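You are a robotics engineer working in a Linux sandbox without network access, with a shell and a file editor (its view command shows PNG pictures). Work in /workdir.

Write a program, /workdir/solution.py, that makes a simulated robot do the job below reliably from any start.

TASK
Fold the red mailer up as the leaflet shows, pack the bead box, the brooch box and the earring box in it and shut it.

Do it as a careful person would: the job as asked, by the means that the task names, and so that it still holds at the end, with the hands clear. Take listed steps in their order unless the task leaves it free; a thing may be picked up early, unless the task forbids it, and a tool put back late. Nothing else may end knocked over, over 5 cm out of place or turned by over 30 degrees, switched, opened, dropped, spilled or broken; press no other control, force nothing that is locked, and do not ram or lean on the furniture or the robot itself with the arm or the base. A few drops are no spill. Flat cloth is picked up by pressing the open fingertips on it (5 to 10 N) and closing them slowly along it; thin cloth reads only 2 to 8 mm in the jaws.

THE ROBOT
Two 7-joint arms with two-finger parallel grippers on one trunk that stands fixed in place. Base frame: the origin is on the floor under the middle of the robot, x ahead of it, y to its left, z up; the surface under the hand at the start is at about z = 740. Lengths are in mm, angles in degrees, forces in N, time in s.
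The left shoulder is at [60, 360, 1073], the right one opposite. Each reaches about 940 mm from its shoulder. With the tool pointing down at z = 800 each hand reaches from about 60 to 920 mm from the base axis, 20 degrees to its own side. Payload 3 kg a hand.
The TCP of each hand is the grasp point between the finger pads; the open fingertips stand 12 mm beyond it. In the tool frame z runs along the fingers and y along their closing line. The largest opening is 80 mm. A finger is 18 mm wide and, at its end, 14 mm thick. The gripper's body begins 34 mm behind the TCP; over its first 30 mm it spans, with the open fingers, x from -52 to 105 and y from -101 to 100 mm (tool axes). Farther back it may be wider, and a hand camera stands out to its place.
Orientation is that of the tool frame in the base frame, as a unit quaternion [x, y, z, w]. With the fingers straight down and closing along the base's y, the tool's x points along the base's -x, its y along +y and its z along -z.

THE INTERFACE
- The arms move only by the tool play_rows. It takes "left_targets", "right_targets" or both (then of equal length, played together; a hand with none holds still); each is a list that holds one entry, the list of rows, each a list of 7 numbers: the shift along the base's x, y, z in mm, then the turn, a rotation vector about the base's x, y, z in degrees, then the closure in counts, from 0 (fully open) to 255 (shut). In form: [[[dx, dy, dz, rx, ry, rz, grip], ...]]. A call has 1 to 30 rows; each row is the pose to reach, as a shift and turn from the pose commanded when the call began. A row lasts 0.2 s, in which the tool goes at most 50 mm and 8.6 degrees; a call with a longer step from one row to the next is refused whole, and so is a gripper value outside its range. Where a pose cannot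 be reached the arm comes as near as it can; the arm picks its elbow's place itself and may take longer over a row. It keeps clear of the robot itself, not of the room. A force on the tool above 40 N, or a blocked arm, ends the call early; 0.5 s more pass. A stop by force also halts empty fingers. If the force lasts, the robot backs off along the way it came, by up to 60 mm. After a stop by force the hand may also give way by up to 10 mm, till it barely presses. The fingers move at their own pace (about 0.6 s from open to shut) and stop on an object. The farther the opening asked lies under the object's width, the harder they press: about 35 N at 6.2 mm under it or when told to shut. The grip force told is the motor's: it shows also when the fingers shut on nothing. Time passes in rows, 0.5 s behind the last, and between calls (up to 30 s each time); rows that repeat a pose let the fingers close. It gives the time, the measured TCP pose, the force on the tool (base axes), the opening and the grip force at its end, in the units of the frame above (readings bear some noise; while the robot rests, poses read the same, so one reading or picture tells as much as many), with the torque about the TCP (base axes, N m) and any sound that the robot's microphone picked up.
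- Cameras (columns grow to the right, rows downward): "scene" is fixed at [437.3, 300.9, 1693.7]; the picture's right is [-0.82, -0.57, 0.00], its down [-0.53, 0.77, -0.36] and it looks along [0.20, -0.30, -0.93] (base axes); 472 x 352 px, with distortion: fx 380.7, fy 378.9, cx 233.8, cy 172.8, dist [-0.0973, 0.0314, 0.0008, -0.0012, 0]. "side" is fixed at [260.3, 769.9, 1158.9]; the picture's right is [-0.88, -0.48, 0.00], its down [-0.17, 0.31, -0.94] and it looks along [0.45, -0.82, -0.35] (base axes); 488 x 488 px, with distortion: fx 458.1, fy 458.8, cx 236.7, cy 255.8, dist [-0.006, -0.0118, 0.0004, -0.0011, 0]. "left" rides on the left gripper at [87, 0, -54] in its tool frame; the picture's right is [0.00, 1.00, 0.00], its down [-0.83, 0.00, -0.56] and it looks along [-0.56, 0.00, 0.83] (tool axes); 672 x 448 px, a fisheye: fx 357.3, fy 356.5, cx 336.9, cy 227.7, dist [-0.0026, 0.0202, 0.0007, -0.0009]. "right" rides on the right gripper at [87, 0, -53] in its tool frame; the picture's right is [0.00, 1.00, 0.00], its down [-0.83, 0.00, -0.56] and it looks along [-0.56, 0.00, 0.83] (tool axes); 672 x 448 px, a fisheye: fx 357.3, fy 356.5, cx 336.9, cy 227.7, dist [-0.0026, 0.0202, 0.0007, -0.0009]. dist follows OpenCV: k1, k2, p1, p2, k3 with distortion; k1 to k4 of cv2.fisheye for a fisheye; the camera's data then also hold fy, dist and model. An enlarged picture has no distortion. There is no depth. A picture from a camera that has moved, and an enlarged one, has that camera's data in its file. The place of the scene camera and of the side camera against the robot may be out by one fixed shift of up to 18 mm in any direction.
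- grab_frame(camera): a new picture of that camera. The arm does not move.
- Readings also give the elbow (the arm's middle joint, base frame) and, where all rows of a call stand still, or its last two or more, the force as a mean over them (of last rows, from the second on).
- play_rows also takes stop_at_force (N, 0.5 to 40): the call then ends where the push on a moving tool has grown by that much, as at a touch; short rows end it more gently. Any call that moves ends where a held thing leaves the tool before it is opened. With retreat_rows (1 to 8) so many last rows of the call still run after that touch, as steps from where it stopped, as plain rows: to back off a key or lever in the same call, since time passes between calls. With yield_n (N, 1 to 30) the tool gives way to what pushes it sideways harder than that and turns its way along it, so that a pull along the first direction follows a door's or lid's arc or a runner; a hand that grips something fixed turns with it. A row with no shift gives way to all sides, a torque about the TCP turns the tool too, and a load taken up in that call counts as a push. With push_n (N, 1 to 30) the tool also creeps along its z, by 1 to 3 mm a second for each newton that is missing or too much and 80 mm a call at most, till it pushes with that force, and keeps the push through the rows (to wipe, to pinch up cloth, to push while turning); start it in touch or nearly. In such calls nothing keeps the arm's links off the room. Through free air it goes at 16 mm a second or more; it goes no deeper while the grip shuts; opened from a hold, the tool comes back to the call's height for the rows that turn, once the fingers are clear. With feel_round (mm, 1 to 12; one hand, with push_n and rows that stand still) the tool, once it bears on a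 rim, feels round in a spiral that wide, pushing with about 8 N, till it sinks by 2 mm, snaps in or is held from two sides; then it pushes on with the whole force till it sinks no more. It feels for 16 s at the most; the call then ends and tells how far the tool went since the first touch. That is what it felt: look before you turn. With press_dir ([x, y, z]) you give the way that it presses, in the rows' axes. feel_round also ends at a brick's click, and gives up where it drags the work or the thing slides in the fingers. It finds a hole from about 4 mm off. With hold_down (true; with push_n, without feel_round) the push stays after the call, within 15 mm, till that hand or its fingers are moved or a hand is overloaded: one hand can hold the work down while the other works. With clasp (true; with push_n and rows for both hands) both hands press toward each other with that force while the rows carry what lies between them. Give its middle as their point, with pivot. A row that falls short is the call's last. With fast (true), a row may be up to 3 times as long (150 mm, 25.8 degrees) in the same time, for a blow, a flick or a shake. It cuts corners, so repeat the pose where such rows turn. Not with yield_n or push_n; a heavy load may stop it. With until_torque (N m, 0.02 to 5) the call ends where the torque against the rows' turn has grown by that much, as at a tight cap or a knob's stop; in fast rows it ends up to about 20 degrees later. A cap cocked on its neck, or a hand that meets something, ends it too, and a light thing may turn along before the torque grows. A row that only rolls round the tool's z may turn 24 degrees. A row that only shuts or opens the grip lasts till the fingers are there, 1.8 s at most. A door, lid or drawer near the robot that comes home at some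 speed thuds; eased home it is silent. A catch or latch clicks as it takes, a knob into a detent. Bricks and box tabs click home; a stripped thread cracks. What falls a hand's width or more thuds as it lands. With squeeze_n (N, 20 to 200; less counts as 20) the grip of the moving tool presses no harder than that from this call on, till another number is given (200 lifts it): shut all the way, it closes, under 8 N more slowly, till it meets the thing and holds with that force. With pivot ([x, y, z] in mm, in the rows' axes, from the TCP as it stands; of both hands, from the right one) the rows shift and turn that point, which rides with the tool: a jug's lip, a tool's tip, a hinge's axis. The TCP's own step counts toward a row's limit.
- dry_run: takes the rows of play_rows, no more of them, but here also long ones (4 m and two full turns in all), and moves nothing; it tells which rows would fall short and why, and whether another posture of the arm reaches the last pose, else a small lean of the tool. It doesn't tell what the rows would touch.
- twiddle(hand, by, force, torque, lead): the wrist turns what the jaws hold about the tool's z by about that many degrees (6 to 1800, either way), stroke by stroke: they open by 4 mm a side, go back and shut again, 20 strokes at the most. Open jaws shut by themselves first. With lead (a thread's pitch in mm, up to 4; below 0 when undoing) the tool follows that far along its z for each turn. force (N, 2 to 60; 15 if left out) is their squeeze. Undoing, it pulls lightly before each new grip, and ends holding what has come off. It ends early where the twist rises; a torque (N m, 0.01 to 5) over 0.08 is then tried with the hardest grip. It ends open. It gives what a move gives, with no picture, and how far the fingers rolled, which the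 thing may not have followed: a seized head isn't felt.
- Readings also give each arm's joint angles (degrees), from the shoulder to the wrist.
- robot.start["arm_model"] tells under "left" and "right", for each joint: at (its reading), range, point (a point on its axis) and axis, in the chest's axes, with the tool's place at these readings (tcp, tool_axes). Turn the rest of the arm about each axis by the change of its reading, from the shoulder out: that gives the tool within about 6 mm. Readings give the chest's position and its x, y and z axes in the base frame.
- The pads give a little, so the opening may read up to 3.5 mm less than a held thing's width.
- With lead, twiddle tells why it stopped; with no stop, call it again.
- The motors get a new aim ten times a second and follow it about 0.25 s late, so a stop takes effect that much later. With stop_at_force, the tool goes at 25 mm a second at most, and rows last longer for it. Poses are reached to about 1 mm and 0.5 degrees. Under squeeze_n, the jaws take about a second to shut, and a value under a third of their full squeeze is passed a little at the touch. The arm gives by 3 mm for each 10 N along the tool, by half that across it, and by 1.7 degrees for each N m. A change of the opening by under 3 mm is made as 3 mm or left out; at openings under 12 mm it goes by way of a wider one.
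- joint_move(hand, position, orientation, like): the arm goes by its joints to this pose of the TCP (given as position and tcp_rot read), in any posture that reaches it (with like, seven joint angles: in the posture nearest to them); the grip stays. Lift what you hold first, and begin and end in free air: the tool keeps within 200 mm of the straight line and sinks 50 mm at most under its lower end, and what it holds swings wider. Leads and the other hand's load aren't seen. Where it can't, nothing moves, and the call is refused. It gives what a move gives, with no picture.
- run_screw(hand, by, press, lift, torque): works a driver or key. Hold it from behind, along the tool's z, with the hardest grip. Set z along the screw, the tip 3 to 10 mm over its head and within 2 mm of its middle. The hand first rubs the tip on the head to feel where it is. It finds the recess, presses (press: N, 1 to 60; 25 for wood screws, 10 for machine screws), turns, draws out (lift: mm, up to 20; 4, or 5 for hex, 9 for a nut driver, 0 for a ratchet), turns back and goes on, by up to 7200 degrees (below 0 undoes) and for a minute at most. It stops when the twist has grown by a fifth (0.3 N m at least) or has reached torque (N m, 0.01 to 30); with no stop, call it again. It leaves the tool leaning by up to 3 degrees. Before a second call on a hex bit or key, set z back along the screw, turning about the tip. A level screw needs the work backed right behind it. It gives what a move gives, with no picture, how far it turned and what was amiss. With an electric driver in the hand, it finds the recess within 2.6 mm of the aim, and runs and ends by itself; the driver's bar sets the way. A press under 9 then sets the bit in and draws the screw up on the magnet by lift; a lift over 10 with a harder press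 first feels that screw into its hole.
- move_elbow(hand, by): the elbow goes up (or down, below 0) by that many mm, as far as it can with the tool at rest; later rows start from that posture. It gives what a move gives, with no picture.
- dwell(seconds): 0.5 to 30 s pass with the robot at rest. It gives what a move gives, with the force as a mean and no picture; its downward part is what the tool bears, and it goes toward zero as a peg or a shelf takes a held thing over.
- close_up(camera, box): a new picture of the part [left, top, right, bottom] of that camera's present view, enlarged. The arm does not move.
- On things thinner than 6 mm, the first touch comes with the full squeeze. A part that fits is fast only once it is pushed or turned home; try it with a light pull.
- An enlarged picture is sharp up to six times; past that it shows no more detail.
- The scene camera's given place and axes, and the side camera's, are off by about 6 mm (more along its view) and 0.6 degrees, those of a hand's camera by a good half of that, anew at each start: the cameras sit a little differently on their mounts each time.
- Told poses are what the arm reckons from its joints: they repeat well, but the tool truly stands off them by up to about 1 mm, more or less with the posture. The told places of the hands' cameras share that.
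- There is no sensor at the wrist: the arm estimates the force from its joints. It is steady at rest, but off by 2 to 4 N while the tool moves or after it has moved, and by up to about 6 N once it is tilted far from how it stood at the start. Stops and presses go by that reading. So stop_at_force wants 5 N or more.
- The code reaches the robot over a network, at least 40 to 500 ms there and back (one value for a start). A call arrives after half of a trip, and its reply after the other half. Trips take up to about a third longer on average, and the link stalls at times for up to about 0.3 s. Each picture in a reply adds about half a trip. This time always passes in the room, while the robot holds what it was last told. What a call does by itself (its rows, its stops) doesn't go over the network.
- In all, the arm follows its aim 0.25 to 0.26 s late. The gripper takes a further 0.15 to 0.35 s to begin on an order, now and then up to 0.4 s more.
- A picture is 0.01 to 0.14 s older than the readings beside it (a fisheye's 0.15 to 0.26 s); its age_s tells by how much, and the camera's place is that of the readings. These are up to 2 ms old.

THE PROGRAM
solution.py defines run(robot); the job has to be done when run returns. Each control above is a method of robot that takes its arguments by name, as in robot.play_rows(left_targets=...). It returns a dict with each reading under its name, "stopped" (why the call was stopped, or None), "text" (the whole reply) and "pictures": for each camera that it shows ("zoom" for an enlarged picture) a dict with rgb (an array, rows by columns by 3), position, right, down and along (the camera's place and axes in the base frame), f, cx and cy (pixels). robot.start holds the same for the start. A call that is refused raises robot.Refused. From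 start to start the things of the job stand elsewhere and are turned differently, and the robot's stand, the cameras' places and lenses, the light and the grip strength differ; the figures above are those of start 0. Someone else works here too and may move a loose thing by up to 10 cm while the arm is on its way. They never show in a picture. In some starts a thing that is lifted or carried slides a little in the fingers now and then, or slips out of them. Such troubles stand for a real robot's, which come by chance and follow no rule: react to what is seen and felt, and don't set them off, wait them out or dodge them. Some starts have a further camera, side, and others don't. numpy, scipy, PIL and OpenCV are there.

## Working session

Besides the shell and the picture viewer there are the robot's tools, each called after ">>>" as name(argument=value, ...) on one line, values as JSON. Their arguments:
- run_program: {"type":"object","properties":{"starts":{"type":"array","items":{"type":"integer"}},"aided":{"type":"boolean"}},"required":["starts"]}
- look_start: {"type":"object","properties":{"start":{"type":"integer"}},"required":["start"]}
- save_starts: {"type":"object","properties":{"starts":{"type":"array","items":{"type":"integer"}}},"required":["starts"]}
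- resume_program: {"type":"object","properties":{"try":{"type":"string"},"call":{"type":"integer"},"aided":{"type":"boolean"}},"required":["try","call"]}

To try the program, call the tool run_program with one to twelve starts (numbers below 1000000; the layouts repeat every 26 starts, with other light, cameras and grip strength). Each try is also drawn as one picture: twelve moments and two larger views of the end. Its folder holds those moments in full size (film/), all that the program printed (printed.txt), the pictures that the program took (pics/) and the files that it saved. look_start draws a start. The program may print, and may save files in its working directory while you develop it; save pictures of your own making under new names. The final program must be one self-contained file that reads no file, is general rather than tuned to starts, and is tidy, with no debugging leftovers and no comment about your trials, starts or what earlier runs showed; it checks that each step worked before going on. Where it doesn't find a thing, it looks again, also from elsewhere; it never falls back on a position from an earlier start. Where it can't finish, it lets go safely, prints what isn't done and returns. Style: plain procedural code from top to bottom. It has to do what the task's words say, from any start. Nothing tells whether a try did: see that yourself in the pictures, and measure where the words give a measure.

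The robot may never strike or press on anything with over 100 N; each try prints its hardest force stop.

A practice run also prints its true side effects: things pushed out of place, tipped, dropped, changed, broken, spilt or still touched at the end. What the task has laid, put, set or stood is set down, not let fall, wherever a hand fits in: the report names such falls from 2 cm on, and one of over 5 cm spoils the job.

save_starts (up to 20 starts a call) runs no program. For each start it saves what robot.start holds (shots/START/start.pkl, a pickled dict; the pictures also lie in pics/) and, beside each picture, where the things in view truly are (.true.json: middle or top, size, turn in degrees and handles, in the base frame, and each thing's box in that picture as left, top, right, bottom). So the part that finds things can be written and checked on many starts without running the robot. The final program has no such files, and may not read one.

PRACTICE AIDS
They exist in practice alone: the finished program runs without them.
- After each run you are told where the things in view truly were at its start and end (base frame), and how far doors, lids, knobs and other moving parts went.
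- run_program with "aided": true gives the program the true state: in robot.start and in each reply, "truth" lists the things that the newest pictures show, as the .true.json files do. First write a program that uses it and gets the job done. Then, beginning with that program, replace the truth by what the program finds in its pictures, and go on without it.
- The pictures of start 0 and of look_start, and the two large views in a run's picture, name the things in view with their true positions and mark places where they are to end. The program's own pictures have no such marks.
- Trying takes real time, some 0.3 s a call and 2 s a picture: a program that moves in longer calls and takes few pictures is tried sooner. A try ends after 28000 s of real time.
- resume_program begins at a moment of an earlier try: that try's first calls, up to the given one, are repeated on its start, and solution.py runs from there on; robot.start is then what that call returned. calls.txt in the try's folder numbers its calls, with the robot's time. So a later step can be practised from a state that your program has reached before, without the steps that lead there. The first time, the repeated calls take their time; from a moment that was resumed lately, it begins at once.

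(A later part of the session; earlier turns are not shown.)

View /workdir/v/s.png

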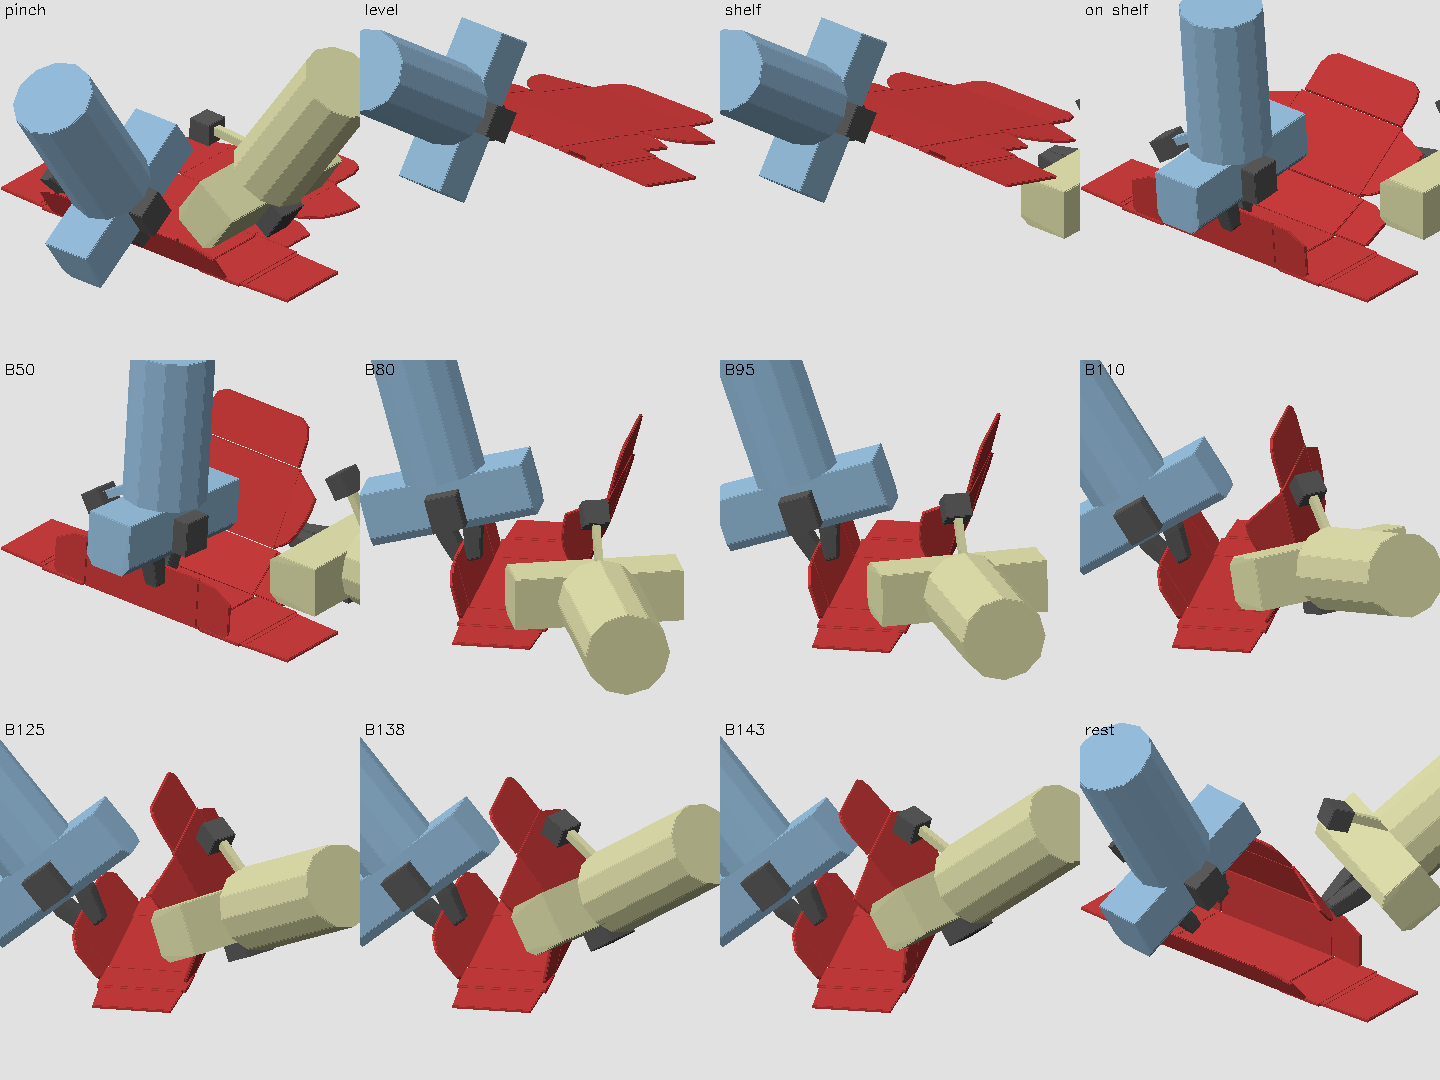

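```bash
cd /workdir; ls; ls dev runs; cat dev/lib0.py dev/lib1.py
```

```text
dev
pics
runs
shots
solution.py
start0
v
dev:
A.pkl
e1.py
e2.py
e3.py
kin.py
l1.py
last.sh
lib0.py
lib1.py
mk.sh
s1.py
s2.py
sim.py
t.py
t2.py
t3.py
t4.py

runs:
003_start2
004_start9
005_start9
006_start9
007_start9
008_start9
009_start9
010_start9
011_start9
012_start9
013_start9
014_start9
015_start2
import numpy as np, cv2, json, pickle
from scipy.spatial.transform import Rotation as Rot
A=np.array
def log(*a):
    with open('log.txt','a') as f: print(*a,file=f)
TABLE=740.0
S={'robot':None,'cmd':{},'grip':{},'last':None}
def unit(v):
    v=A(v,float); return v/np.linalg.norm(v)
def rz(a): return Rot.from_euler('z',a,degrees=True).as_matrix()
def rv(axis,a): return Rot.from_rotvec(unit(axis)*np.radians(a)).as_matrix()
def frame(z,x):
    z=unit(z); x=A(x,float); x=unit(x-z*(x@z)); return np.column_stack([x,np.cross(z,x),z])
DOWN=frame([0,0,-1],[-1,0,0])
def measured(h,r=None):
    r=r or S['last']
    return A(r[h+'_position'],float),Rot.from_quat(r[h+'_tcp_rot']).as_matrix()
def init(robot):
    S['robot']=robot; r=robot.start
    if 'left_position' not in r: r=robot.dwell(seconds=0.5)
    S['last']=r
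    for h in('left','right'):
        S['cmd'][h]=measured(h); S['grip'][h]=r[h+'_grip_width']
def counts(w): return float(np.clip(round(255*(1-w/80.0)),0,255))
def interp(p0,R0,p1,R1,n):
    w=Rot.from_matrix(R1@R0.T).as_rotvec()
    return [(p0+(p1-p0)*k/n,Rot.from_rotvec(w*k/n).as_matrix()@R0) for k in range(1,n+1)]
def nsteps(p0,R0,p1,R1,step,rstep):
    return max(1,int(np.ceil(max(np.linalg.norm(p1-p0)/step,np.degrees(Rot.from_matrix(R1@R0.T).magnitude())/rstep)-1e-6)))
def play(paths,**kw):
    """paths: hand -> list of (p,R,width)"""
    n=max(len(v) for v in paths.values())
    paths={h:v+[v[-1]]*(n-len(v)) for h,v in paths.items()}
    for i in range(0,n,30):
        args={}
        for h,v in paths.items():
            p0,R0=S['cmd'][h]
            args[h+'_targets']=[[[*map(float,p-p0),*map(float,np.degrees(Rot.from_matrix(R@R0.T).as_rotvec())),counts(w)] for p,R,w in v[i:i+30]]]
        r=S['robot'].play_rows(**args,**kw); S['last']=r
        for h,v in paths.items():
            p,R,w=v[i:i+30][-1]; S['cmd'][h]=(p,R); S['grip'][h]=w
        extra=[l for l in r['text'].split('\n') if not l.startswith(('clock','left_','right_','chest','left joints','right joints','stops so far'))]
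        if extra and 'as much as was asked' not in extra[0]: log('  !',r['clock'],' '.join(extra)[:260])
        for h in paths:
            e=np.linalg.norm(measured(h)[0]-S['cmd'][h][0])
            if e>12 and not r['stopped']: log('  ! off',h,round(e,1)); S['cmd'][h]=measured(h)
        if r['stopped'] or 'push_n' in kw or 'yield_n' in kw:
            for h in paths: S['cmd'][h]=measured(h)
            if r['stopped']: break
    return r
def path(h,pts,step=40,rstep=8):
    p0,R0=S['cmd'][h]; w=S['grip'][h]; out=[]
    for q in pts:
        p1=p0 if q[0] is None else A(q[0],float)
        R1=R0 if len(q)<2 or q[1] is None else q[1]
        if len(q)>2 and q[2] is not None: w=q[2]
        out+=[(p,R,w) for p,R in interp(p0,R0,p1,R1,nsteps(p0,R0,p1,R1,step,rstep))]
        p0,R0=p1,R1
    return out
def go(h,p=None,R=None,w=None,step=40,rstep=8,**kw):
    return play({h:path(h,[(p,R,w)],step,rstep)},**kw)
def via(h,pts,step=40,rstep=8,**kw):
    return play({h:path(h,pts,step,rstep)},**kw)
def project(c,P):
    d=A(P,float).reshape(-1,3)-c['position']
    x,y,z=d@c['right'],d@c['down'],d@c['along']
    m=c.get('model')
    if m=='fisheye':
        r=np.hypot(x,y)+1e-9; t=np.arctan2(r,z); k=c['dist']
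        s=t*(1+k[0]*t**2+k[1]*t**4+k[2]*t**6+k[3]*t**8)/r
        u,v=x*s,y*s
    else:
        u,v=x/z,y/z
        if m=='radial':
            k=c['dist']; r2=np.minimum(u*u+v*v,2); s=1+k[0]*r2+k[1]*r2**2+k[4]*r2**3
            u,v=u*s+2*k[2]*u*v+k[3]*(r2+2*u*u),v*s+k[2]*(r2+2*v*v)+2*k[3]*u*v
    return np.column_stack([c['f']*u+c['cx'],c.get('fy',c['f'])*v+c['cy']])
def truth(r=None):
    return {t['name'].replace('red mailer ',''):t for t in (r or S['last']).get('truth',[])}
def save(name,obj): pickle.dump(obj,open(name+'.pkl','wb'))
M={}
def set_mailer(c,yaw): M['c']=A([c[0],c[1],TABLE]); M['R']=rz(yaw)
def mailer_truth(r=None):
    m=truth(r)['red mailer']; set_mailer(m['centre'],m['yaw'])
def W(p): return M['c']+M['R']@A(p,float)
def Minv(p): return M['R'].T@(A(p,float)-M['c'])
def tip(p,z,x,off=(0,0,12)):
    """TCP pose that puts the tool point off at p (mailer frame)"""
    R=M['R']@frame(z,x); return W(p)-R@A(off,float),R
SH={'front wall':'F','back wall':'B','lid':'lid','tuck flap':'tuck'}
for s,S_ in(('left','L'),('right','R')):
    for n,k in(('front ear','fe'),('back ear','be'),('outer wall','o'),('wall top','t'),('inner wall','i'),('lid wing','w')): SH[s+' '+n]=S_+k
def st(tag='',r=None,hands=('left','right')):
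    r=r or S['last']; T=truth(r); o=f"{tag:10s} t{r['clock']:.0f} "
    for h in hands:
        p,R=measured(h,r)
        o+=f"{h[0]}:{np.round(Minv(p+R[:,2]*12),1).tolist()} F{np.round(M['R'].T@A(r[h+'_ft_force']),1).tolist()} w{r[h+'_grip_width']:.0f} "
    if 'red mailer' in T:
        m=T['red mailer']; o+=f"| M{np.round(Minv(m['centre']),0).astype(int).tolist()} y{m['yaw']:.0f} t{m['tilt']} "
    o+=' '.join(f"{k}={T[n]['now']:.0f}" for n,k in SH.items() if n in T and abs(T[n]['now'])>0.6)
    log(o)
def snap(cam='scene',p=(0,0,30),rad=170):
    robot=S['robot']; c=S['cams'][cam] if cam in('scene','side') else robot.grab_frame(camera=cam)['pictures'][cam]
    q=W(p); x,y=project(c,q)[0]; d=c['f']*rad/np.linalg.norm(q-c['position']); H,Wd=c['rgb'].shape[:2]
    r=robot.close_up(camera=cam,box=[int(max(0,x-d)),int(max(0,y-d)),int(min(Wd,x+d)),int(min(H,y+d))])
    S['last']={**S['last'],'truth':r.get('truth',[])}
    return r
def cams(robot):
    S['cams']={k:robot.grab_frame(camera=k)['pictures'][k] for k in('scene','side')}
def touch(h,d,f=6,step=3):
    p,R=S['cmd'][h]
    return go(h,p+A(d,float),step=step,stop_at_force=f)
def press(h,n=12,rows=6):
    p,R=S['cmd'][h]
    return play({h:[(p,R,S['grip'][h])]*rows},push_n=n,hold_down=True)
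def sd(a): return np.sin(np.radians(a))
def cd(a): return np.cos(np.radians(a))
def Fm(h): return M['R'].T@A(S['last'][h+'_ft_force'])
def ang(k):
    T=truth()
    for n,kk in SH.items():
        if kk==k and n in T: return T[n]['now']
def dwell(s): S['last']=S['robot'].dwell(seconds=s)
```

```bash
cd /workdir/dev; cat s1.py s2.py l1.py
```

```text
CARD=2.7
U,V,H=np.eye(3)
def sync():
    T=truth(); m=T.get('red mailer')
    if m is None: snap(); T=truth(); m=T['red mailer']
    src=[[0,0]]; dst=[m['centre'][:2]]
    for n,p in(('front wall',(0,-51.5)),('back wall',(0,51.5)),('left outer wall',(-88.3,0)),('right outer wall',(88.3,0))):
        if n in T: src.append(p); dst.append(T[n]['pivot'][:2])
    src=A(src,float); dst=A(dst,float); a=src-src.mean(0); b=dst-dst.mean(0)
    yaw=m['yaw']
    if len(src)>=4:
        y2=np.degrees(np.arctan2((a[:,0]*b[:,1]-a[:,1]*b[:,0]).sum(),(a*b).sum())); yaw=yaw+np.clip((y2-yaw+180)%360-180,-0.5,0.5)
    c=dst.mean(0)-rz(yaw)[:2,:2]@src.mean(0); set_mailer(c,yaw)
def tilt(d,t): return A(d,float)*sd(t)-H*cd(t)
def fingers(p,z,x,side=None,w=None,face=0,back=0):
    """pose with the tip (or the face of the finger on that side) at p"""
    R=frame(z,x); off=A([0,0,12.-back])
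    if side is not None: off[1]=np.sign(R[:,1]@A(side,float))*(w/2+face)
    return tip(p,z,x,off)
def hold(h,uv,z,x,w,n=20,top=CARD,high=90):
    z=unit(z); rise=9*np.hypot(z[0],z[1])+0.5
    p=A([uv[0],uv[1],top+rise])
    via(h,[(*fingers(p+H*high,z,x),w),fingers(p+H*6,z,x)])
    f0=Fm(h)
    give=0.15*n*(-H+z*(-z@H))
    go(h,*fingers(p+give,z,x),step=2)
    st('hold',hands=[h]); S['held',h]=(p,z,x)
def release(h,up=90):
    p,R=measured(h); via(h,[(p+H*4,R)],step=3); go(h,p+H*up)
def feel(h,pose,d,f,n=14):
    f0=Fm(h)
    for k in range(n):
        go(h,*pose(k))
        if (f0-Fm(h))@d>f: break
    st(f'felt{k}',hands=[h]); return k
def lift_front():
    go('right',*fingers([0,20,150],-H,U)); go('right',*fingers([0,20,150],-H,V))
    go('left',*fingers([-150,-150,160],-H,-U),80)
    hold('right',(0,10),tilt(-V,35),V,80)
    at=lambda v,h:fingers([-30,v,h],-H,-U,V,80,14)
    via('left',[at(-124,100),at(-124,6)]); go('left',*at(-124,0.2),step=1.5)
    go('left',*at(-118,0.2),step=2)
    k=feel('left',lambda k:at(-117+k,0.2),V,8); v0=-117+k
    for aa in((2,4,7,10),(15,20,25,30),(35,40,45)):
        via('left',[at(v0+63*(1-cd(a)),0.2+61*sd(a)) for a in aa],step=3); st(f'arc{aa[-1]}',hands=['left'])
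    via('left',[at(-52-56*cd(a),1+52*sd(a)) for a in(55,65,75,85,95,105)],step=6); st('top')
    via('left',[at(-80,52),at(-110,55),at(-130,120)],step=15); release('right'); st('rest')
def lift_back():
    go('right',*fingers([150,150,150],-H,U)); go('right',*fingers([150,200,150],-H,-V),80)
    sync(); hold('left',(-30,-10),-H,-V,80)
    def at(a,du,r=180):
        return fingers([73.5+du,51.5+r*cd(a),0.2+r*sd(a)],tilt(V,0),-V,-U,80,14)
    p,R=at(0,10); via('right',[(p+H*80,R),(p+H*6,R)]); go('right',p,R,step=1.5)
    go('right',*at(0,4),step=2)
    k=feel('right',lambda k:at(0,3-k),-U,3.5,10); du=3-k
    for aa in((1,2,4,6),(9,12,15),(20,25,30),(35,40,45),(50,55,60),(65,70,75)):
        via('right',[at(a,du-0.04*a) for a in aa],step=6); st(f'arc{aa[-1]}')
    snap('side'); snap()
    via('right',[at(a,du-0.04*75) for a in(70,60,50,40)],step=15); st('down')
    go('right',*at(40,30)); dwell(1); st('rest')
def turn_to(c,yaw):
    sync(); hold('right',(0,0),-H,-V,80,n=12)
    p,R=S['cmd']['right']; y0=np.degrees(np.arctan2(M['R'][1,0],M['R'][0,0]))
    go('right',A([c[0],c[1],p[2]]),rz(yaw-y0)@R,step=12,rstep=4); st('dragged',hands=['right'])
    release('right'); sync(); log(M)
SIDE={1:'right',-1:'left'}
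def aside(s,pitch,yaw=0):
    """tool axes for a hand that comes from side s, pitched down, yawed toward the front"""
    d=-s*U*cd(yaw)-V*sd(yaw)
    return d*cd(pitch)-H*sd(pitch),d*sd(pitch)+H*cd(pitch)
def shot(tag,**k):
    if hasattr(S['robot'],'shot'): S['robot'].shot(tag,**k)
    elif S.get('pics'): snap('side')
def lift_front(s=1):
    a,b=SIDE[s],SIDE[-s]
    play({a:path(a,[(*fingers([s*120,50,170],*aside(s,90)),80)]),b:path(b,[(*fingers([-s*60,-170,150],*aside(s,90)[:1],-s*U),80)])})
    hold(a,(s*50,50),*aside(s,55),80)
    at=lambda v,h:fingers([-s*35,v,h],-H,-s*U,V,80,14)
    via(b,[at(-124,6)]); via(b,[at(-124,0.2),at(-119,0.2)],step=2)
    k=feel(b,lambda k:at(-118+k,0.2),V,7); v0=-118+k
    via(b,[at(v0+63*(1-cd(t))+t/60,0.2+62*sd(t)) for t in(2,4,7,10,15,20,27,34,41,48,55,62,70)],step=7); st('arc',hands=[b])
    via(b,[at(v0+20,56),at(-125,90)],step=15); st('rest')
def grip_front(h,s,a,u,r=40):
    """pose of a hand that holds the front wall at angle a"""
    e=-V*cd(a)+H*sd(a)
    return fingers(A([u,-51.5,CARD/2])+e*r,-e,s*U)
def shelf(v,h=60,u=93): return fingers([u,v,h],*aside(1,0))
def carry(c,yaw):
    sync(); a=56; u=25
    via('left',[(*grip_front('left',-1,a,u,110),66)]); go('left',*grip_front('left',-1,a,u),step=15); go('left',w=0); dwell(0.6); st('pinched',hands=['left']); shot('pinch')
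    release('right',40); set_mailer(c,yaw); go('right',*fingers([300,175,170],*aside(1,40)),0)
    p,R=S['cmd']['left']; go('left',p+H*80,step=20); st('up',hands=['left'])
    p,R=grip_front('left',-1,35,u); go('left',p+H*160,R,step=25,rstep=5); st('level',hands=['left']); shot('level')
    via('right',[shelf(175,u=200),shelf(175)]); shot('shelf')
    p,R=grip_front('left',-1,60,u); via('left',[(p+H*45,R),grip_front('left',-1,85,u)],step=12,rstep=5); st('on shelf'); shot('on shelf')
    def both(pr,a,step=8): play({'right':path('right',[pr],step=step,rstep=5),'left':path('left',[grip_front('left',-1,a,u)],rstep=4)})
    both(shelf(120),95); st('B50'); shot('B50')
    both(shelf(96),88); st('B68')
    for a,r,uu,yaw,pitch,f in((80,58,88,20,0,75),(95,54,75,40,15,58),(110,51,60,55,28,50),(125,49,45,70,40,50),(138,48,40,80,48,50),(143,48,40,80,48,50)):
        z,x=aside(1,pitch,yaw); both(fingers(crease(a,r,uu,8),z,x,-V+U*.01,0,14*cd(yaw)),f); st(f'B{a}'); shot(f'B{a}',views=((10,20),))
    via('right',[fingers(crease(110,55,55,8),*aside(1,35,70)),fingers(crease(70,60,80,25),*aside(1,15,45)),shelf(130,u=200,h=90)],step=15); st('rest')
    go('left',w=36); go('left',*grip_front('left',-1,60,u,120)); st('let go'); shot('rest')
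def hold_side(s,n=25): hold(SIDE[s],(s*185,0),*aside(s,50),64,n)
def crease(a,r,u,off=0,s=1):
    """point off behind the front (s=-1) or back wall at angle a, r from its crease"""
    return A([u,s*(51.5+r*cd(a)+off*sd(a)),CARD/2+r*sd(a)-off*cd(a)])
import sim,time,pickle
g=sim.load('lib0.py','lib1.py','s1.py','s2.py'); globals().update(g)
r=sim.Robot((618,-208),-133,ik=True); t=time.time()
init(r); mailer_truth(r.start); lift_front(); carry((575,-170),-95); r.sheet(); print(time.time()-t); pickle.dump(r.state(),open('A.pkl','wb'))
```

```bash
cd /workdir/dev; cat sim.py; cat kin.py
```

```text
"""rough stand-in for the robot and the mailer, for trying paths"""
import numpy as np, mujoco, cv2, pickle, copy
from scipy.spatial.transform import Rotation as Rot
from scipy.spatial import ConvexHull
import kin
A=np.array; T=2.7
def mir(P): return [(-u,v) for u,v in P]
def rect(u0,u1,v0,v1): return [(u0,v0),(u1,v0),(u1,v1),(u0,v1)]
PAN=[('base',None,None,None,rect(-87,87,-50.3,50.3),0),
 ('front wall','base',(0,-51.5),(-1,0),rect(-84,84,-114.5,-52.8),170),
 ('back wall','base',(0,51.5),(1,0),rect(-84,84,52.8,113.3),170),
 ('lid','back wall',(0,114.6),(1,0),rect(-77,77,115.9,213),154),
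 ('tuck flap','lid',(0,214),(1,0),[(-73.5,215.3),(73.5,215.3),(73.5,252),(69,264),(57,271),(-57,271),(-69,264),(-73.5,252)],147)]
ear=[(86.3,54.8),(128,54.8),(132.5,59),(132.5,97.7),(106.5,111.2),(86.3,112.7)]
wing=[(78.3,118),(92,122),(106,130),(118,143),(127,160),(131,175),(132,190),(78.3,210)]
for s,n in((1,'right'),(-1,'left')):
    f=(lambda P:P) if s>0 else mir; ax=(0,-s)
    PAN+=[(n+' front ear','front wall',(85*s,-83),ax,f([(u,-v) for u,v in ear]),58),(n+' back ear','back wall',(85*s,83),ax,f(ear),58),
      (n+' outer wall','base',(88.3*s,0),ax,f(rect(89.6,150.5,-53,53)),106),(n+' wall top',n+' outer wall',(151.3*s,0),ax,f(rect(152,157.5,-49,49)),100),
      (n+' inner wall',n+' wall top',(158.2*s,0),ax,f([(159,-49),(219.3,-46),(219.3,46),(159,49)]),98),(n+' lid wing','lid',(77*s,164),ax,f(wing),92)]
def box(x0,x1,y0,y1,z0,z1): return [(x,y,z) for x in(x0,x1) for y in(y0,y1) for z in(z0,z1)]
def cyl(r,z0,z1): return [(r*np.cos(a),r*np.sin(a),z) for a in np.arange(12)*np.pi/6 for z in(z0,z1)]
HAND={'body':box(-22,22,-101,101,-34,-40)+box(-31,31,-100,100,-45,-100),'blk':box(-52,-28,-19,19,-43,-85),
 'cam':[(87+a*0.83+b*0.56,y,-54+a*0.56-b*0.83) for a in(-14,14) for b in(0,26) for y in(-15,15)],
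 'rod':box(30,36,-4,4,-100,-108)+box(88,94,-4,4,-66,-74),'wrist':cyl(50,-100,-290)}
FING=[(x,y,z) for x,z in((-9,9.5),(9,9.5),(-6.5,12),(6.5,12)) for y in(0,14)]+box(-9,9,0,1,-6,-5)+box(-10.5,10.5,8,25,-25,-40)
from scipy.spatial import cKDTree
CLOUD=[];CN=[]
for n,P in HAND.items():
    P=A(P,float); hl=ConvexHull(P); rg=np.random.default_rng(0)
    for t in hl.simplices:
        ar=np.linalg.norm(np.cross(P[t[1]]-P[t[0]],P[t[2]]-P[t[0]]))/2
        Q=np.vstack([P[t[:1]],rg.dirichlet([1,1,1],int(ar/150)+1)@P[t]]); CLOUD+=list(Q); CN+=[n]*len(Q)
CLOUD=A(CLOUD)
def vs(P): return ' '.join(f'{c/1000:.5f}' for p in P for c in p)
class Refused(Exception): pass
class Robot:
    Refused=Refused
    def __init__(s,c=(575,-190),yaw=-95,mu=0.7,k=0.003,setf=0.52,ik=False,boxes=()):
        s.k=k; s.setf=setf; s.ik=ik; s.shots=[]; s.worst={}
        assets=''; s.mesh={}
        def mesh(n,P,extra=''):
            nonlocal assets; assets+=f'<mesh name="{n}" vertex="{vs(P)}"/>'; s.mesh[n]=A(P,float); return f'<geom name="{n}" type="mesh" mesh="{n}" {extra}/>'
        def body(p):
            n,par,piv,ax,P,L=p; area=ConvexHull(P).volume
            x=f'<body name="{n}"'+(f' pos="{c[0]/1000} {c[1]/1000} {(740+T/2)/1000}" euler="0 0 {yaw}"><freejoint/>' if par is None else
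              f'><joint name="{n}" pos="{piv[0]/1000} {piv[1]/1000} 0" axis="{ax[0]} {ax[1]} 0" stiffness="{k*57.3*L/170}" damping="{0.006*L/170}" armature="2e-5" range="-60 178"/>')
            x+=mesh(n,[(u,v,z) for u,v in P for z in(-T/2,T/2)],f'mass="{area*0.5e-6}"')
            return x+''.join(body(q) for q in PAN if q[1]==n)+'</body>'
        w=body(PAN[0])
        for h in('left','right'):
            ct='contype="2" conaffinity="1"'
            w+=f'<body name="{h}0" gravcomp="1"><inertial pos="0 0 0" mass="0.5" diaginertia=".003 .003 .003"/>'+''.join(f'<joint name="{h}{i}" type="slide" axis="{a}" stiffness="6700" damping="130"/>' for i,a in enumerate(('1 0 0','0 1 0','0 0 1')))
            w+=f'<joint name="{h}b" type="ball" stiffness="34" damping="0.7"/><body name="{h}" gravcomp="1"><inertial pos="0 0 0" mass="0.5" diaginertia=".003 .003 .003"/><joint name="{h}z" type="slide" axis="0 0 1" stiffness="6700" damping="130"/>'
            w+=''.join(mesh(h+' '+n,P,ct) for n,P in HAND.items())
            for sg in(1,-1): w+=f'<body name="{h}f{sg}" gravcomp="1"><joint name="{h}f{sg}" type="slide" axis="0 {sg} 0" damping="60" armature="0.2"/>'+mesh(f'{h} finger{sg}',[(x,y*sg,z) for x,y,z in FING],ct+' mass="0.05"')+''.join(f'<geom name="{h} pad{sg}{x}{z}" type="sphere" size="0.002" pos="{x/1000} {sg*0.0017} {z/1000}" mass="0.001" {ct}/>' for x in(-7,7) for z in(-4,10))+'</body>'
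            w+='</body></body>'
        for i,(p,a,sz) in enumerate(boxes):
            w+=f'<body name="box{i}" pos="{p[0]/1000} {p[1]/1000} 0.748" euler="0 0 {a}"><freejoint/>'+mesh(f'box{i}',box(-sz[0]/2,sz[0]/2,-sz[1]/2,sz[1]/2,-8,8),'mass="0.025"')+'</body>'
        act=''.join(f'<position joint="{h}f1" kp="22000" forcerange="-70 70"/>' for h in('left','right'))
        eq=''.join(f'<joint joint1="{h}f1" joint2="{h}f-1" solref="0.002 1"/>' for h in('left','right'))
        xml=f'''<mujoco><option timestep="0.001" integrator="implicitfast" cone="elliptic" impratio="30"><flag multiccd="enable"/></option>
        <default><geom friction="{mu}" solref="0.003 1" solimp="0.97 0.995 0.001"/></default><asset>{assets}</asset>
        <worldbody><geom name="table" type="plane" size="2 2 .1" pos="0 0 0.74"/>{w}</worldbody><equality>{eq}</equality><actuator>{act}</actuator></mujoco>'''
        s.m=m=mujoco.MjModel.from_xml_string(xml); s.d=mujoco.MjData(m)
        s.hq=A([m.joint(p[0]).qposadr[0] for p in PAN[1:]]); s.names=[p[0] for p in PAN[1:]]; s.top=np.zeros(len(s.hq)); s.locked={}
        s.cmd={'left':(A([533.9,313.6,991.7]),Rot.from_quat([0,1,0,0])),'right':(A([555.,-180.8,995.8]),Rot.from_quat([0,1,0,0]))}
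        s.w={'left':80.,'right':80.}; s.wt=dict(s.w); s.q={h:A(kin.AM[h]['at'],float) for h in s.w}
        for h in s.cmd:
            s.aim(h,*s.cmd[h]); a=m.joint(h+'0').qposadr[0]; s.d.qpos[a:a+7]=m.qpos_spring[a:a+7]; s.d.qpos[a+8:a+10]=0.04
        s.d.ctrl[:]=0.04; s.notes=[]; s.run(0.2); s.start=s.reply()
    def aim(s,h,p,R):
        a=s.m.joint(h+'0').qposadr[0]; q=R.as_quat(); s.m.qpos_spring[a:a+3]=p/1000; s.m.qpos_spring[a+3:a+7]=q[[3,0,1,2]]
    def force(s,h):
        a=s.m.joint(h+'0').qposadr[0]; v=s.m.joint(h+'0').dofadr[0]
        return 6700*(s.d.qpos[a:a+3]-s.m.qpos_spring[a:a+3])+130*s.d.qvel[v:v+3]
    def run(s,t,f=None):
        n=int(round(t/0.005)); m,d=s.m,s.d
        for i in range(n):
            if f: f((i+1)/n)
            for j,h in enumerate(('left','right')):
                s.w[h]+=np.clip(s.wt[h]-s.w[h],-0.65,0.65); d.ctrl[j]=s.w[h]/2000
            mujoco.mj_step(m,d,5)
            s.top=np.maximum(s.top,d.qpos[s.hq]); m.qpos_spring[s.hq]=s.setf*s.top
            for side in('left','right'):
                ii=[s.names.index(side+n) for n in(' outer wall',' wall top',' inner wall')]; a=np.degrees(d.qpos[s.hq[ii]])
                if side not in s.locked and a[0]>84 and a.sum()>265: s.locked[side]=ii; s.notes.append('click '+side)
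                if side in s.locked:
                    m.qpos_spring[s.hq[ii]]=np.pi/2
                    for k in ii: m.jnt_stiffness[m.joint(s.names[k]).id]=3
        for i in range(d.ncon):
            c=d.contact[i]; a,b=m.geom(c.geom1).name,m.geom(c.geom2).name
            if any(k in a+b for k in(' body',' blk',' cam',' rod',' wrist')):
                F=np.zeros(6); mujoco.mj_contactForce(m,d,i,F); k=a+'/'+b
                if F[0]>0.05: s.worst[k]=max(s.worst.get(k,0),round(F[0],1))
    def gap(s):
        Q=[CLOUD@s.d.body(h).xmat.reshape(3,3).T+s.d.body(h).xpos*1000 for h in('left','right')]
        d,j=cKDTree(Q[0]).query(Q[1],distance_upper_bound=40); i=d.argmin()
        return (d[i]/1000,CN[j[i]],CN[i]) if np.isfinite(d[i]) else (1,)
    def reply(s,stopped=None):
        m,d=s.m,s.d; r={'clock':round(d.time,1),'stopped':stopped,'pictures':{}}
        for h in s.cmd:
            b=d.body(h); r[h+'_position']=b.xpos*1000; r[h+'_tcp_rot']=b.xquat[[1,2,3,0]].copy(); r[h+'_ft_force']=s.force(h)
            r[h+'_grip_width']=float(d.joint(h+'f1').qpos[0]+d.joint(h+'f-1').qpos[0])*1000
        b=d.body('base'); R=b.xmat.reshape(3,3)
        r['truth']=[{'name':'red mailer','centre':b.xpos*1000,'yaw':np.degrees(np.arctan2(R[1,0],R[0,0])),'tilt':int(round(np.degrees(np.arccos(min(1,R[2,2])))))}]
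        r['truth']+=[{'name':'red mailer '+n,'now':np.degrees(d.qpos[q]),'pivot':d.joint(n).xanchor*1000} for n,q in zip(s.names,s.hq)]
        if s.worst: s.notes.append('hit '+str({k:float(v) for k,v in s.worst.items()})); s.worst={}
        r['text']='\n'.join(s.notes+([stopped] if stopped else [])) or 'clock'; s.notes=[]
        return r
    def play_rows(s,left_targets=None,right_targets=None,**kw):
        rows={h:A(v[0]) for h,v in(('left',left_targets),('right',right_targets)) if v}; c0=dict(s.cmd); stop=None; bad={}; near=(1,)
        for i in range(len(next(iter(rows.values())))):
            old=dict(s.cmd); dr={}
            for h,v in rows.items():
                s.cmd[h]=(c0[h][0]+v[i,:3],Rot.from_rotvec(v[i,3:6],degrees=True)*c0[h][1]); s.wt[h]=80*(1-v[i,6]/255)
                dr[h]=(s.cmd[h][1]*old[h][1].inv()).as_rotvec()
                if np.linalg.norm(s.cmd[h][0]-old[h][0])>50.01 or np.linalg.norm(dr[h])>np.radians(24.1): raise Refused('long row')
                if s.ik:
                    s.q[h],e,er,pts=kin.ik(h,s.cmd[h][0],s.cmd[h][1].as_matrix(),s.q[h],10)
                    if e>3 or er>2 or pts[5][2]<800: bad[h]=(round(e),round(er),np.round(s.q[h]).astype(int).tolist(),int(pts[5][2]))
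            qs={h:(Rot.from_rotvec(np.outer(np.arange(1,41)/40,dr[h]))*old[h][1]).as_quat()[:,[3,0,1,2]] for h in rows}
            ad={h:s.m.joint(h+'0').qposadr[0] for h in rows}
            def f(t):
                for h in rows:
                    a=ad[h]; s.m.qpos_spring[a:a+3]=(old[h][0]+t*(s.cmd[h][0]-old[h][0]))/1000; s.m.qpos_spring[a+3:a+7]=qs[h][int(round(t*40))-1]
            s.run(0.2,f); near=min(near,s.gap()) if i%2==0 else near
            for h in s.cmd:
                if np.linalg.norm(s.force(h))>45: stop=f'force {h} row {i} {np.round(s.force(h))}'
            if stop:
                for h in s.cmd: s.cmd[h]=(s.d.body(h).xpos*1000,s.cmd[h][1]); s.aim(h,*s.cmd[h])
                break
        if bad: s.notes.append(f'IK {bad}')
        if near[0]<0.03: s.notes.append(f'hands near {near[0]*1000:.0f} {near[1:]}')
        s.run(0.5); return s.reply(stop)
    def dwell(s,seconds): s.run(min(seconds,1)); return s.reply()
    def state(s): return copy.deepcopy((s.d.qpos,s.m.qpos_spring,s.m.jnt_stiffness,s.top,s.locked,s.cmd,s.w,s.wt,s.q))
    def restore(s,x):
        s.d.qpos[:],s.m.qpos_spring[:],s.m.jnt_stiffness[:],s.top,s.locked,s.cmd,s.w,s.wt,s.q=copy.deepcopy(x); s.d.qvel[:]=0; s.run(0.1); s.start=s.reply()
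    def shot(s,tag,views=((-50,28),),focus=(0,20,60),k=0.85,n=360):
        b=s.d.body('base'); Rb=b.xmat.reshape(3,3); yaw=np.degrees(np.arctan2(Rb[1,0],Rb[0,0])); Rm=Rot.from_euler('z',yaw,degrees=True).as_matrix(); c=A([*b.xpos[:2]*1000,740])+Rm@A(focus,float)
        for az,el in views:
            a,e=np.radians(az),np.radians(el); eye=Rm@A([np.cos(a)*np.cos(e),np.sin(a)*np.cos(e),np.sin(e)]); rt=Rm@A([-np.sin(a),np.cos(a),0]); up=np.cross(eye,rt)
            im=np.full((n,n,3),225,np.uint8); zb=np.full((n,n),-1e9); X,Y=np.meshgrid(np.arange(n),np.arange(n))
            for name,P in s.mesh.items():
                bb=s.d.body(s.m.geom(name).bodyid[0]); Q=(P@bb.xmat.reshape(3,3).T+bb.xpos*1000-c)@A([rt,-up,eye]).T*k+[n/2,n/2,0]; hull=ConvexHull(Q)
                col=A((60,60,200) if name in s.names or name=='base' else (60,160,60) if name.startswith('box') else (90,90,90) if 'finger' in name or 'cam' in name or 'blk' in name else (220,190,150) if 'left' in name else (170,220,220))
                for tri,eq in zip(hull.simplices,hull.equations):
                    if eq[2]<0.02: continue
                    mk=np.zeros((n,n),np.uint8); cv2.fillConvexPoly(mk,np.round(Q[tri,:2]*8).astype(np.int32),1,shift=3); mk=mk>0
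                    z=np.minimum(-(eq[0]*X[mk]+eq[1]*Y[mk]+eq[3])/eq[2],Q[tri,2].max()); ok=z>zb[mk]; yy,xx=Y[mk][ok],X[mk][ok]; zb[yy,xx]=z[ok]
                    im[yy,xx]=col*(0.62+0.38*(eq[:3]@[-0.45,-0.7,0.55]))
            cv2.putText(im,tag,(4,14),0,0.5,(0,0,0),1); s.shots.append(im)
    def sheet(s,f='/workdir/v/s.png',per=4):
        I=s.shots+[s.shots[0]*0]*(-len(s.shots)%per); cv2.imwrite(f,np.vstack([np.hstack(I[i:i+per]) for i in range(0,len(I),per)]))
def load(*files):
    g={}
    for f in files: exec(open('/workdir/dev/'+f).read(),g)
    g['log']=print; g['snap']=lambda *a,**k:None; g['cams']=lambda r:None
    return g
from lib0 import *
_S=pickle.load(open('/workdir/shots/0/start.pkl','rb')); AM=_S['arm_model']; CH=A([0,0,1073.])
def _rod(a,t):
    K=A([[0,-a[2],a[1]],[a[2],0,-a[0]],[-a[1],a[0],0]]); return np.eye(3)+np.sin(t)*K+(1-np.cos(t))*K@K
def fk(h,q):
    m=AM[h]; R=np.eye(3); t=CH.copy(); pts=[];ax=[]
    for i in range(7):
        a=unit(m['axis'][i]); p=A(m['point'][i]); pts.append(R@p+t); ax.append(R@a)
        Ri=_rod(a,np.radians(q[i]-m['at'][i])); t=t+R@(p-Ri@p); R=R@Ri
    return R@A(m['tcp'])+t,R@A(m['tool_axes']).T,A(pts),A(ax)
def ik(h,p,R,q0=None,it=60):
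    m=AM[h]; lim=A(m['range']); q=A(m['at'] if q0 is None else q0,float).copy(); mid=lim.mean(1); half=(lim[:,1]-lim[:,0])/2
    for k in range(it):
        p1,R1,pts,ax=fk(h,q)
        e=np.r_[(p-p1)/300,Rot.from_matrix(R@R1.T).as_rotvec()]
        J=np.vstack([np.cross(ax,p1-pts).T/300,ax.T])
        n=np.linalg.norm(e); e=e*min(1,0.3/(n+1e-9))
        Ji=J.T@np.linalg.inv(J@J.T+1e-3*np.eye(6))
        s=(q-mid)/half; g=-0.15*s**7-0.01*s*A([1,0,1,0,1,0,0])
        dq=Ji@e+(np.eye(7)-Ji@J)@g*(k<it-8)
        q=np.clip(q+np.degrees(dq),lim[:,0]+2,lim[:,1]-2)
        if n<1e-3 and k>6: break
    p1,R1,pts,ax=fk(h,q)
    return q,np.linalg.norm(p-p1),np.degrees(Rot.from_matrix(R@R1.T).magnitude()),pts
def reach(h,p,R,q0=None,turn=None):
    """follow a straight path from q0"""
    q=A(AM[h]['at'] if q0 is None else q0,float); p0,R0,_,_=fk(h,q)
    for pp,RR in interp(p0,R0,p,R,nsteps(p0,R0,p,R,80,20)): q,e,er,pts=ik(h,pp,RR,q,12)
    return ik(h,p,R,q)
def show(tag,h,p,R,q0=None):
    q,e,er,pts=reach(h,p,R,q0)
    print(f"{tag:22s}{h[0]} q{np.round(q).astype(int).tolist()} err {e:.0f}/{er:.0f} elbow{np.round(pts[3]).astype(int).tolist()} wrist{np.round(pts[5]).astype(int).tolist()}")
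    return q
if __name__=='__main__':
    p,R,pts,ax=fk('right',[-1.6,63.7,30.4,72.3,-15.6,85.0,-154.3]); print(p,Rot.from_matrix(R).as_quat(),pts[3])
    show('t','right',p,R,[10,20,4,110,0,56,-100])
    def pose(pos,az,tilt,cam_up=True):
        d=A([np.cos(np.radians(az)),np.sin(np.radians(az)),0]); z=d*np.sin(np.radians(tilt))+A([0,0,-np.cos(np.radians(tilt))])
        return A(pos,float),frame(z,(d+[0,0,1e-3]) if cam_up else -d)
    for pos in([520,-200,790],[620,-250,790]):
      for az in(0,45,90,135,180,-45,-90):
        q=None
        # turn first while upright
        for a in np.linspace(180,az if az<=180 else az,6): q=reach('right',*pose(pos,a,1),q)[0]
        for t in (45,70): q=show(f'{pos[0]} az{az} t{t} camup','right',*pose(pos,az,t),q)
    for pos in([520,-100,790],[620,-170,790]):
      for az in(0,-45,-90,-135):
        q=None
        for a in np.linspace(-180,az,6): q=reach('left',*pose(pos,a,1),q)[0]
        for t in (20,45,70): q=show(f'{pos[0]} az{az} t{t} camup','left',*pose(pos,az,t),q)
```

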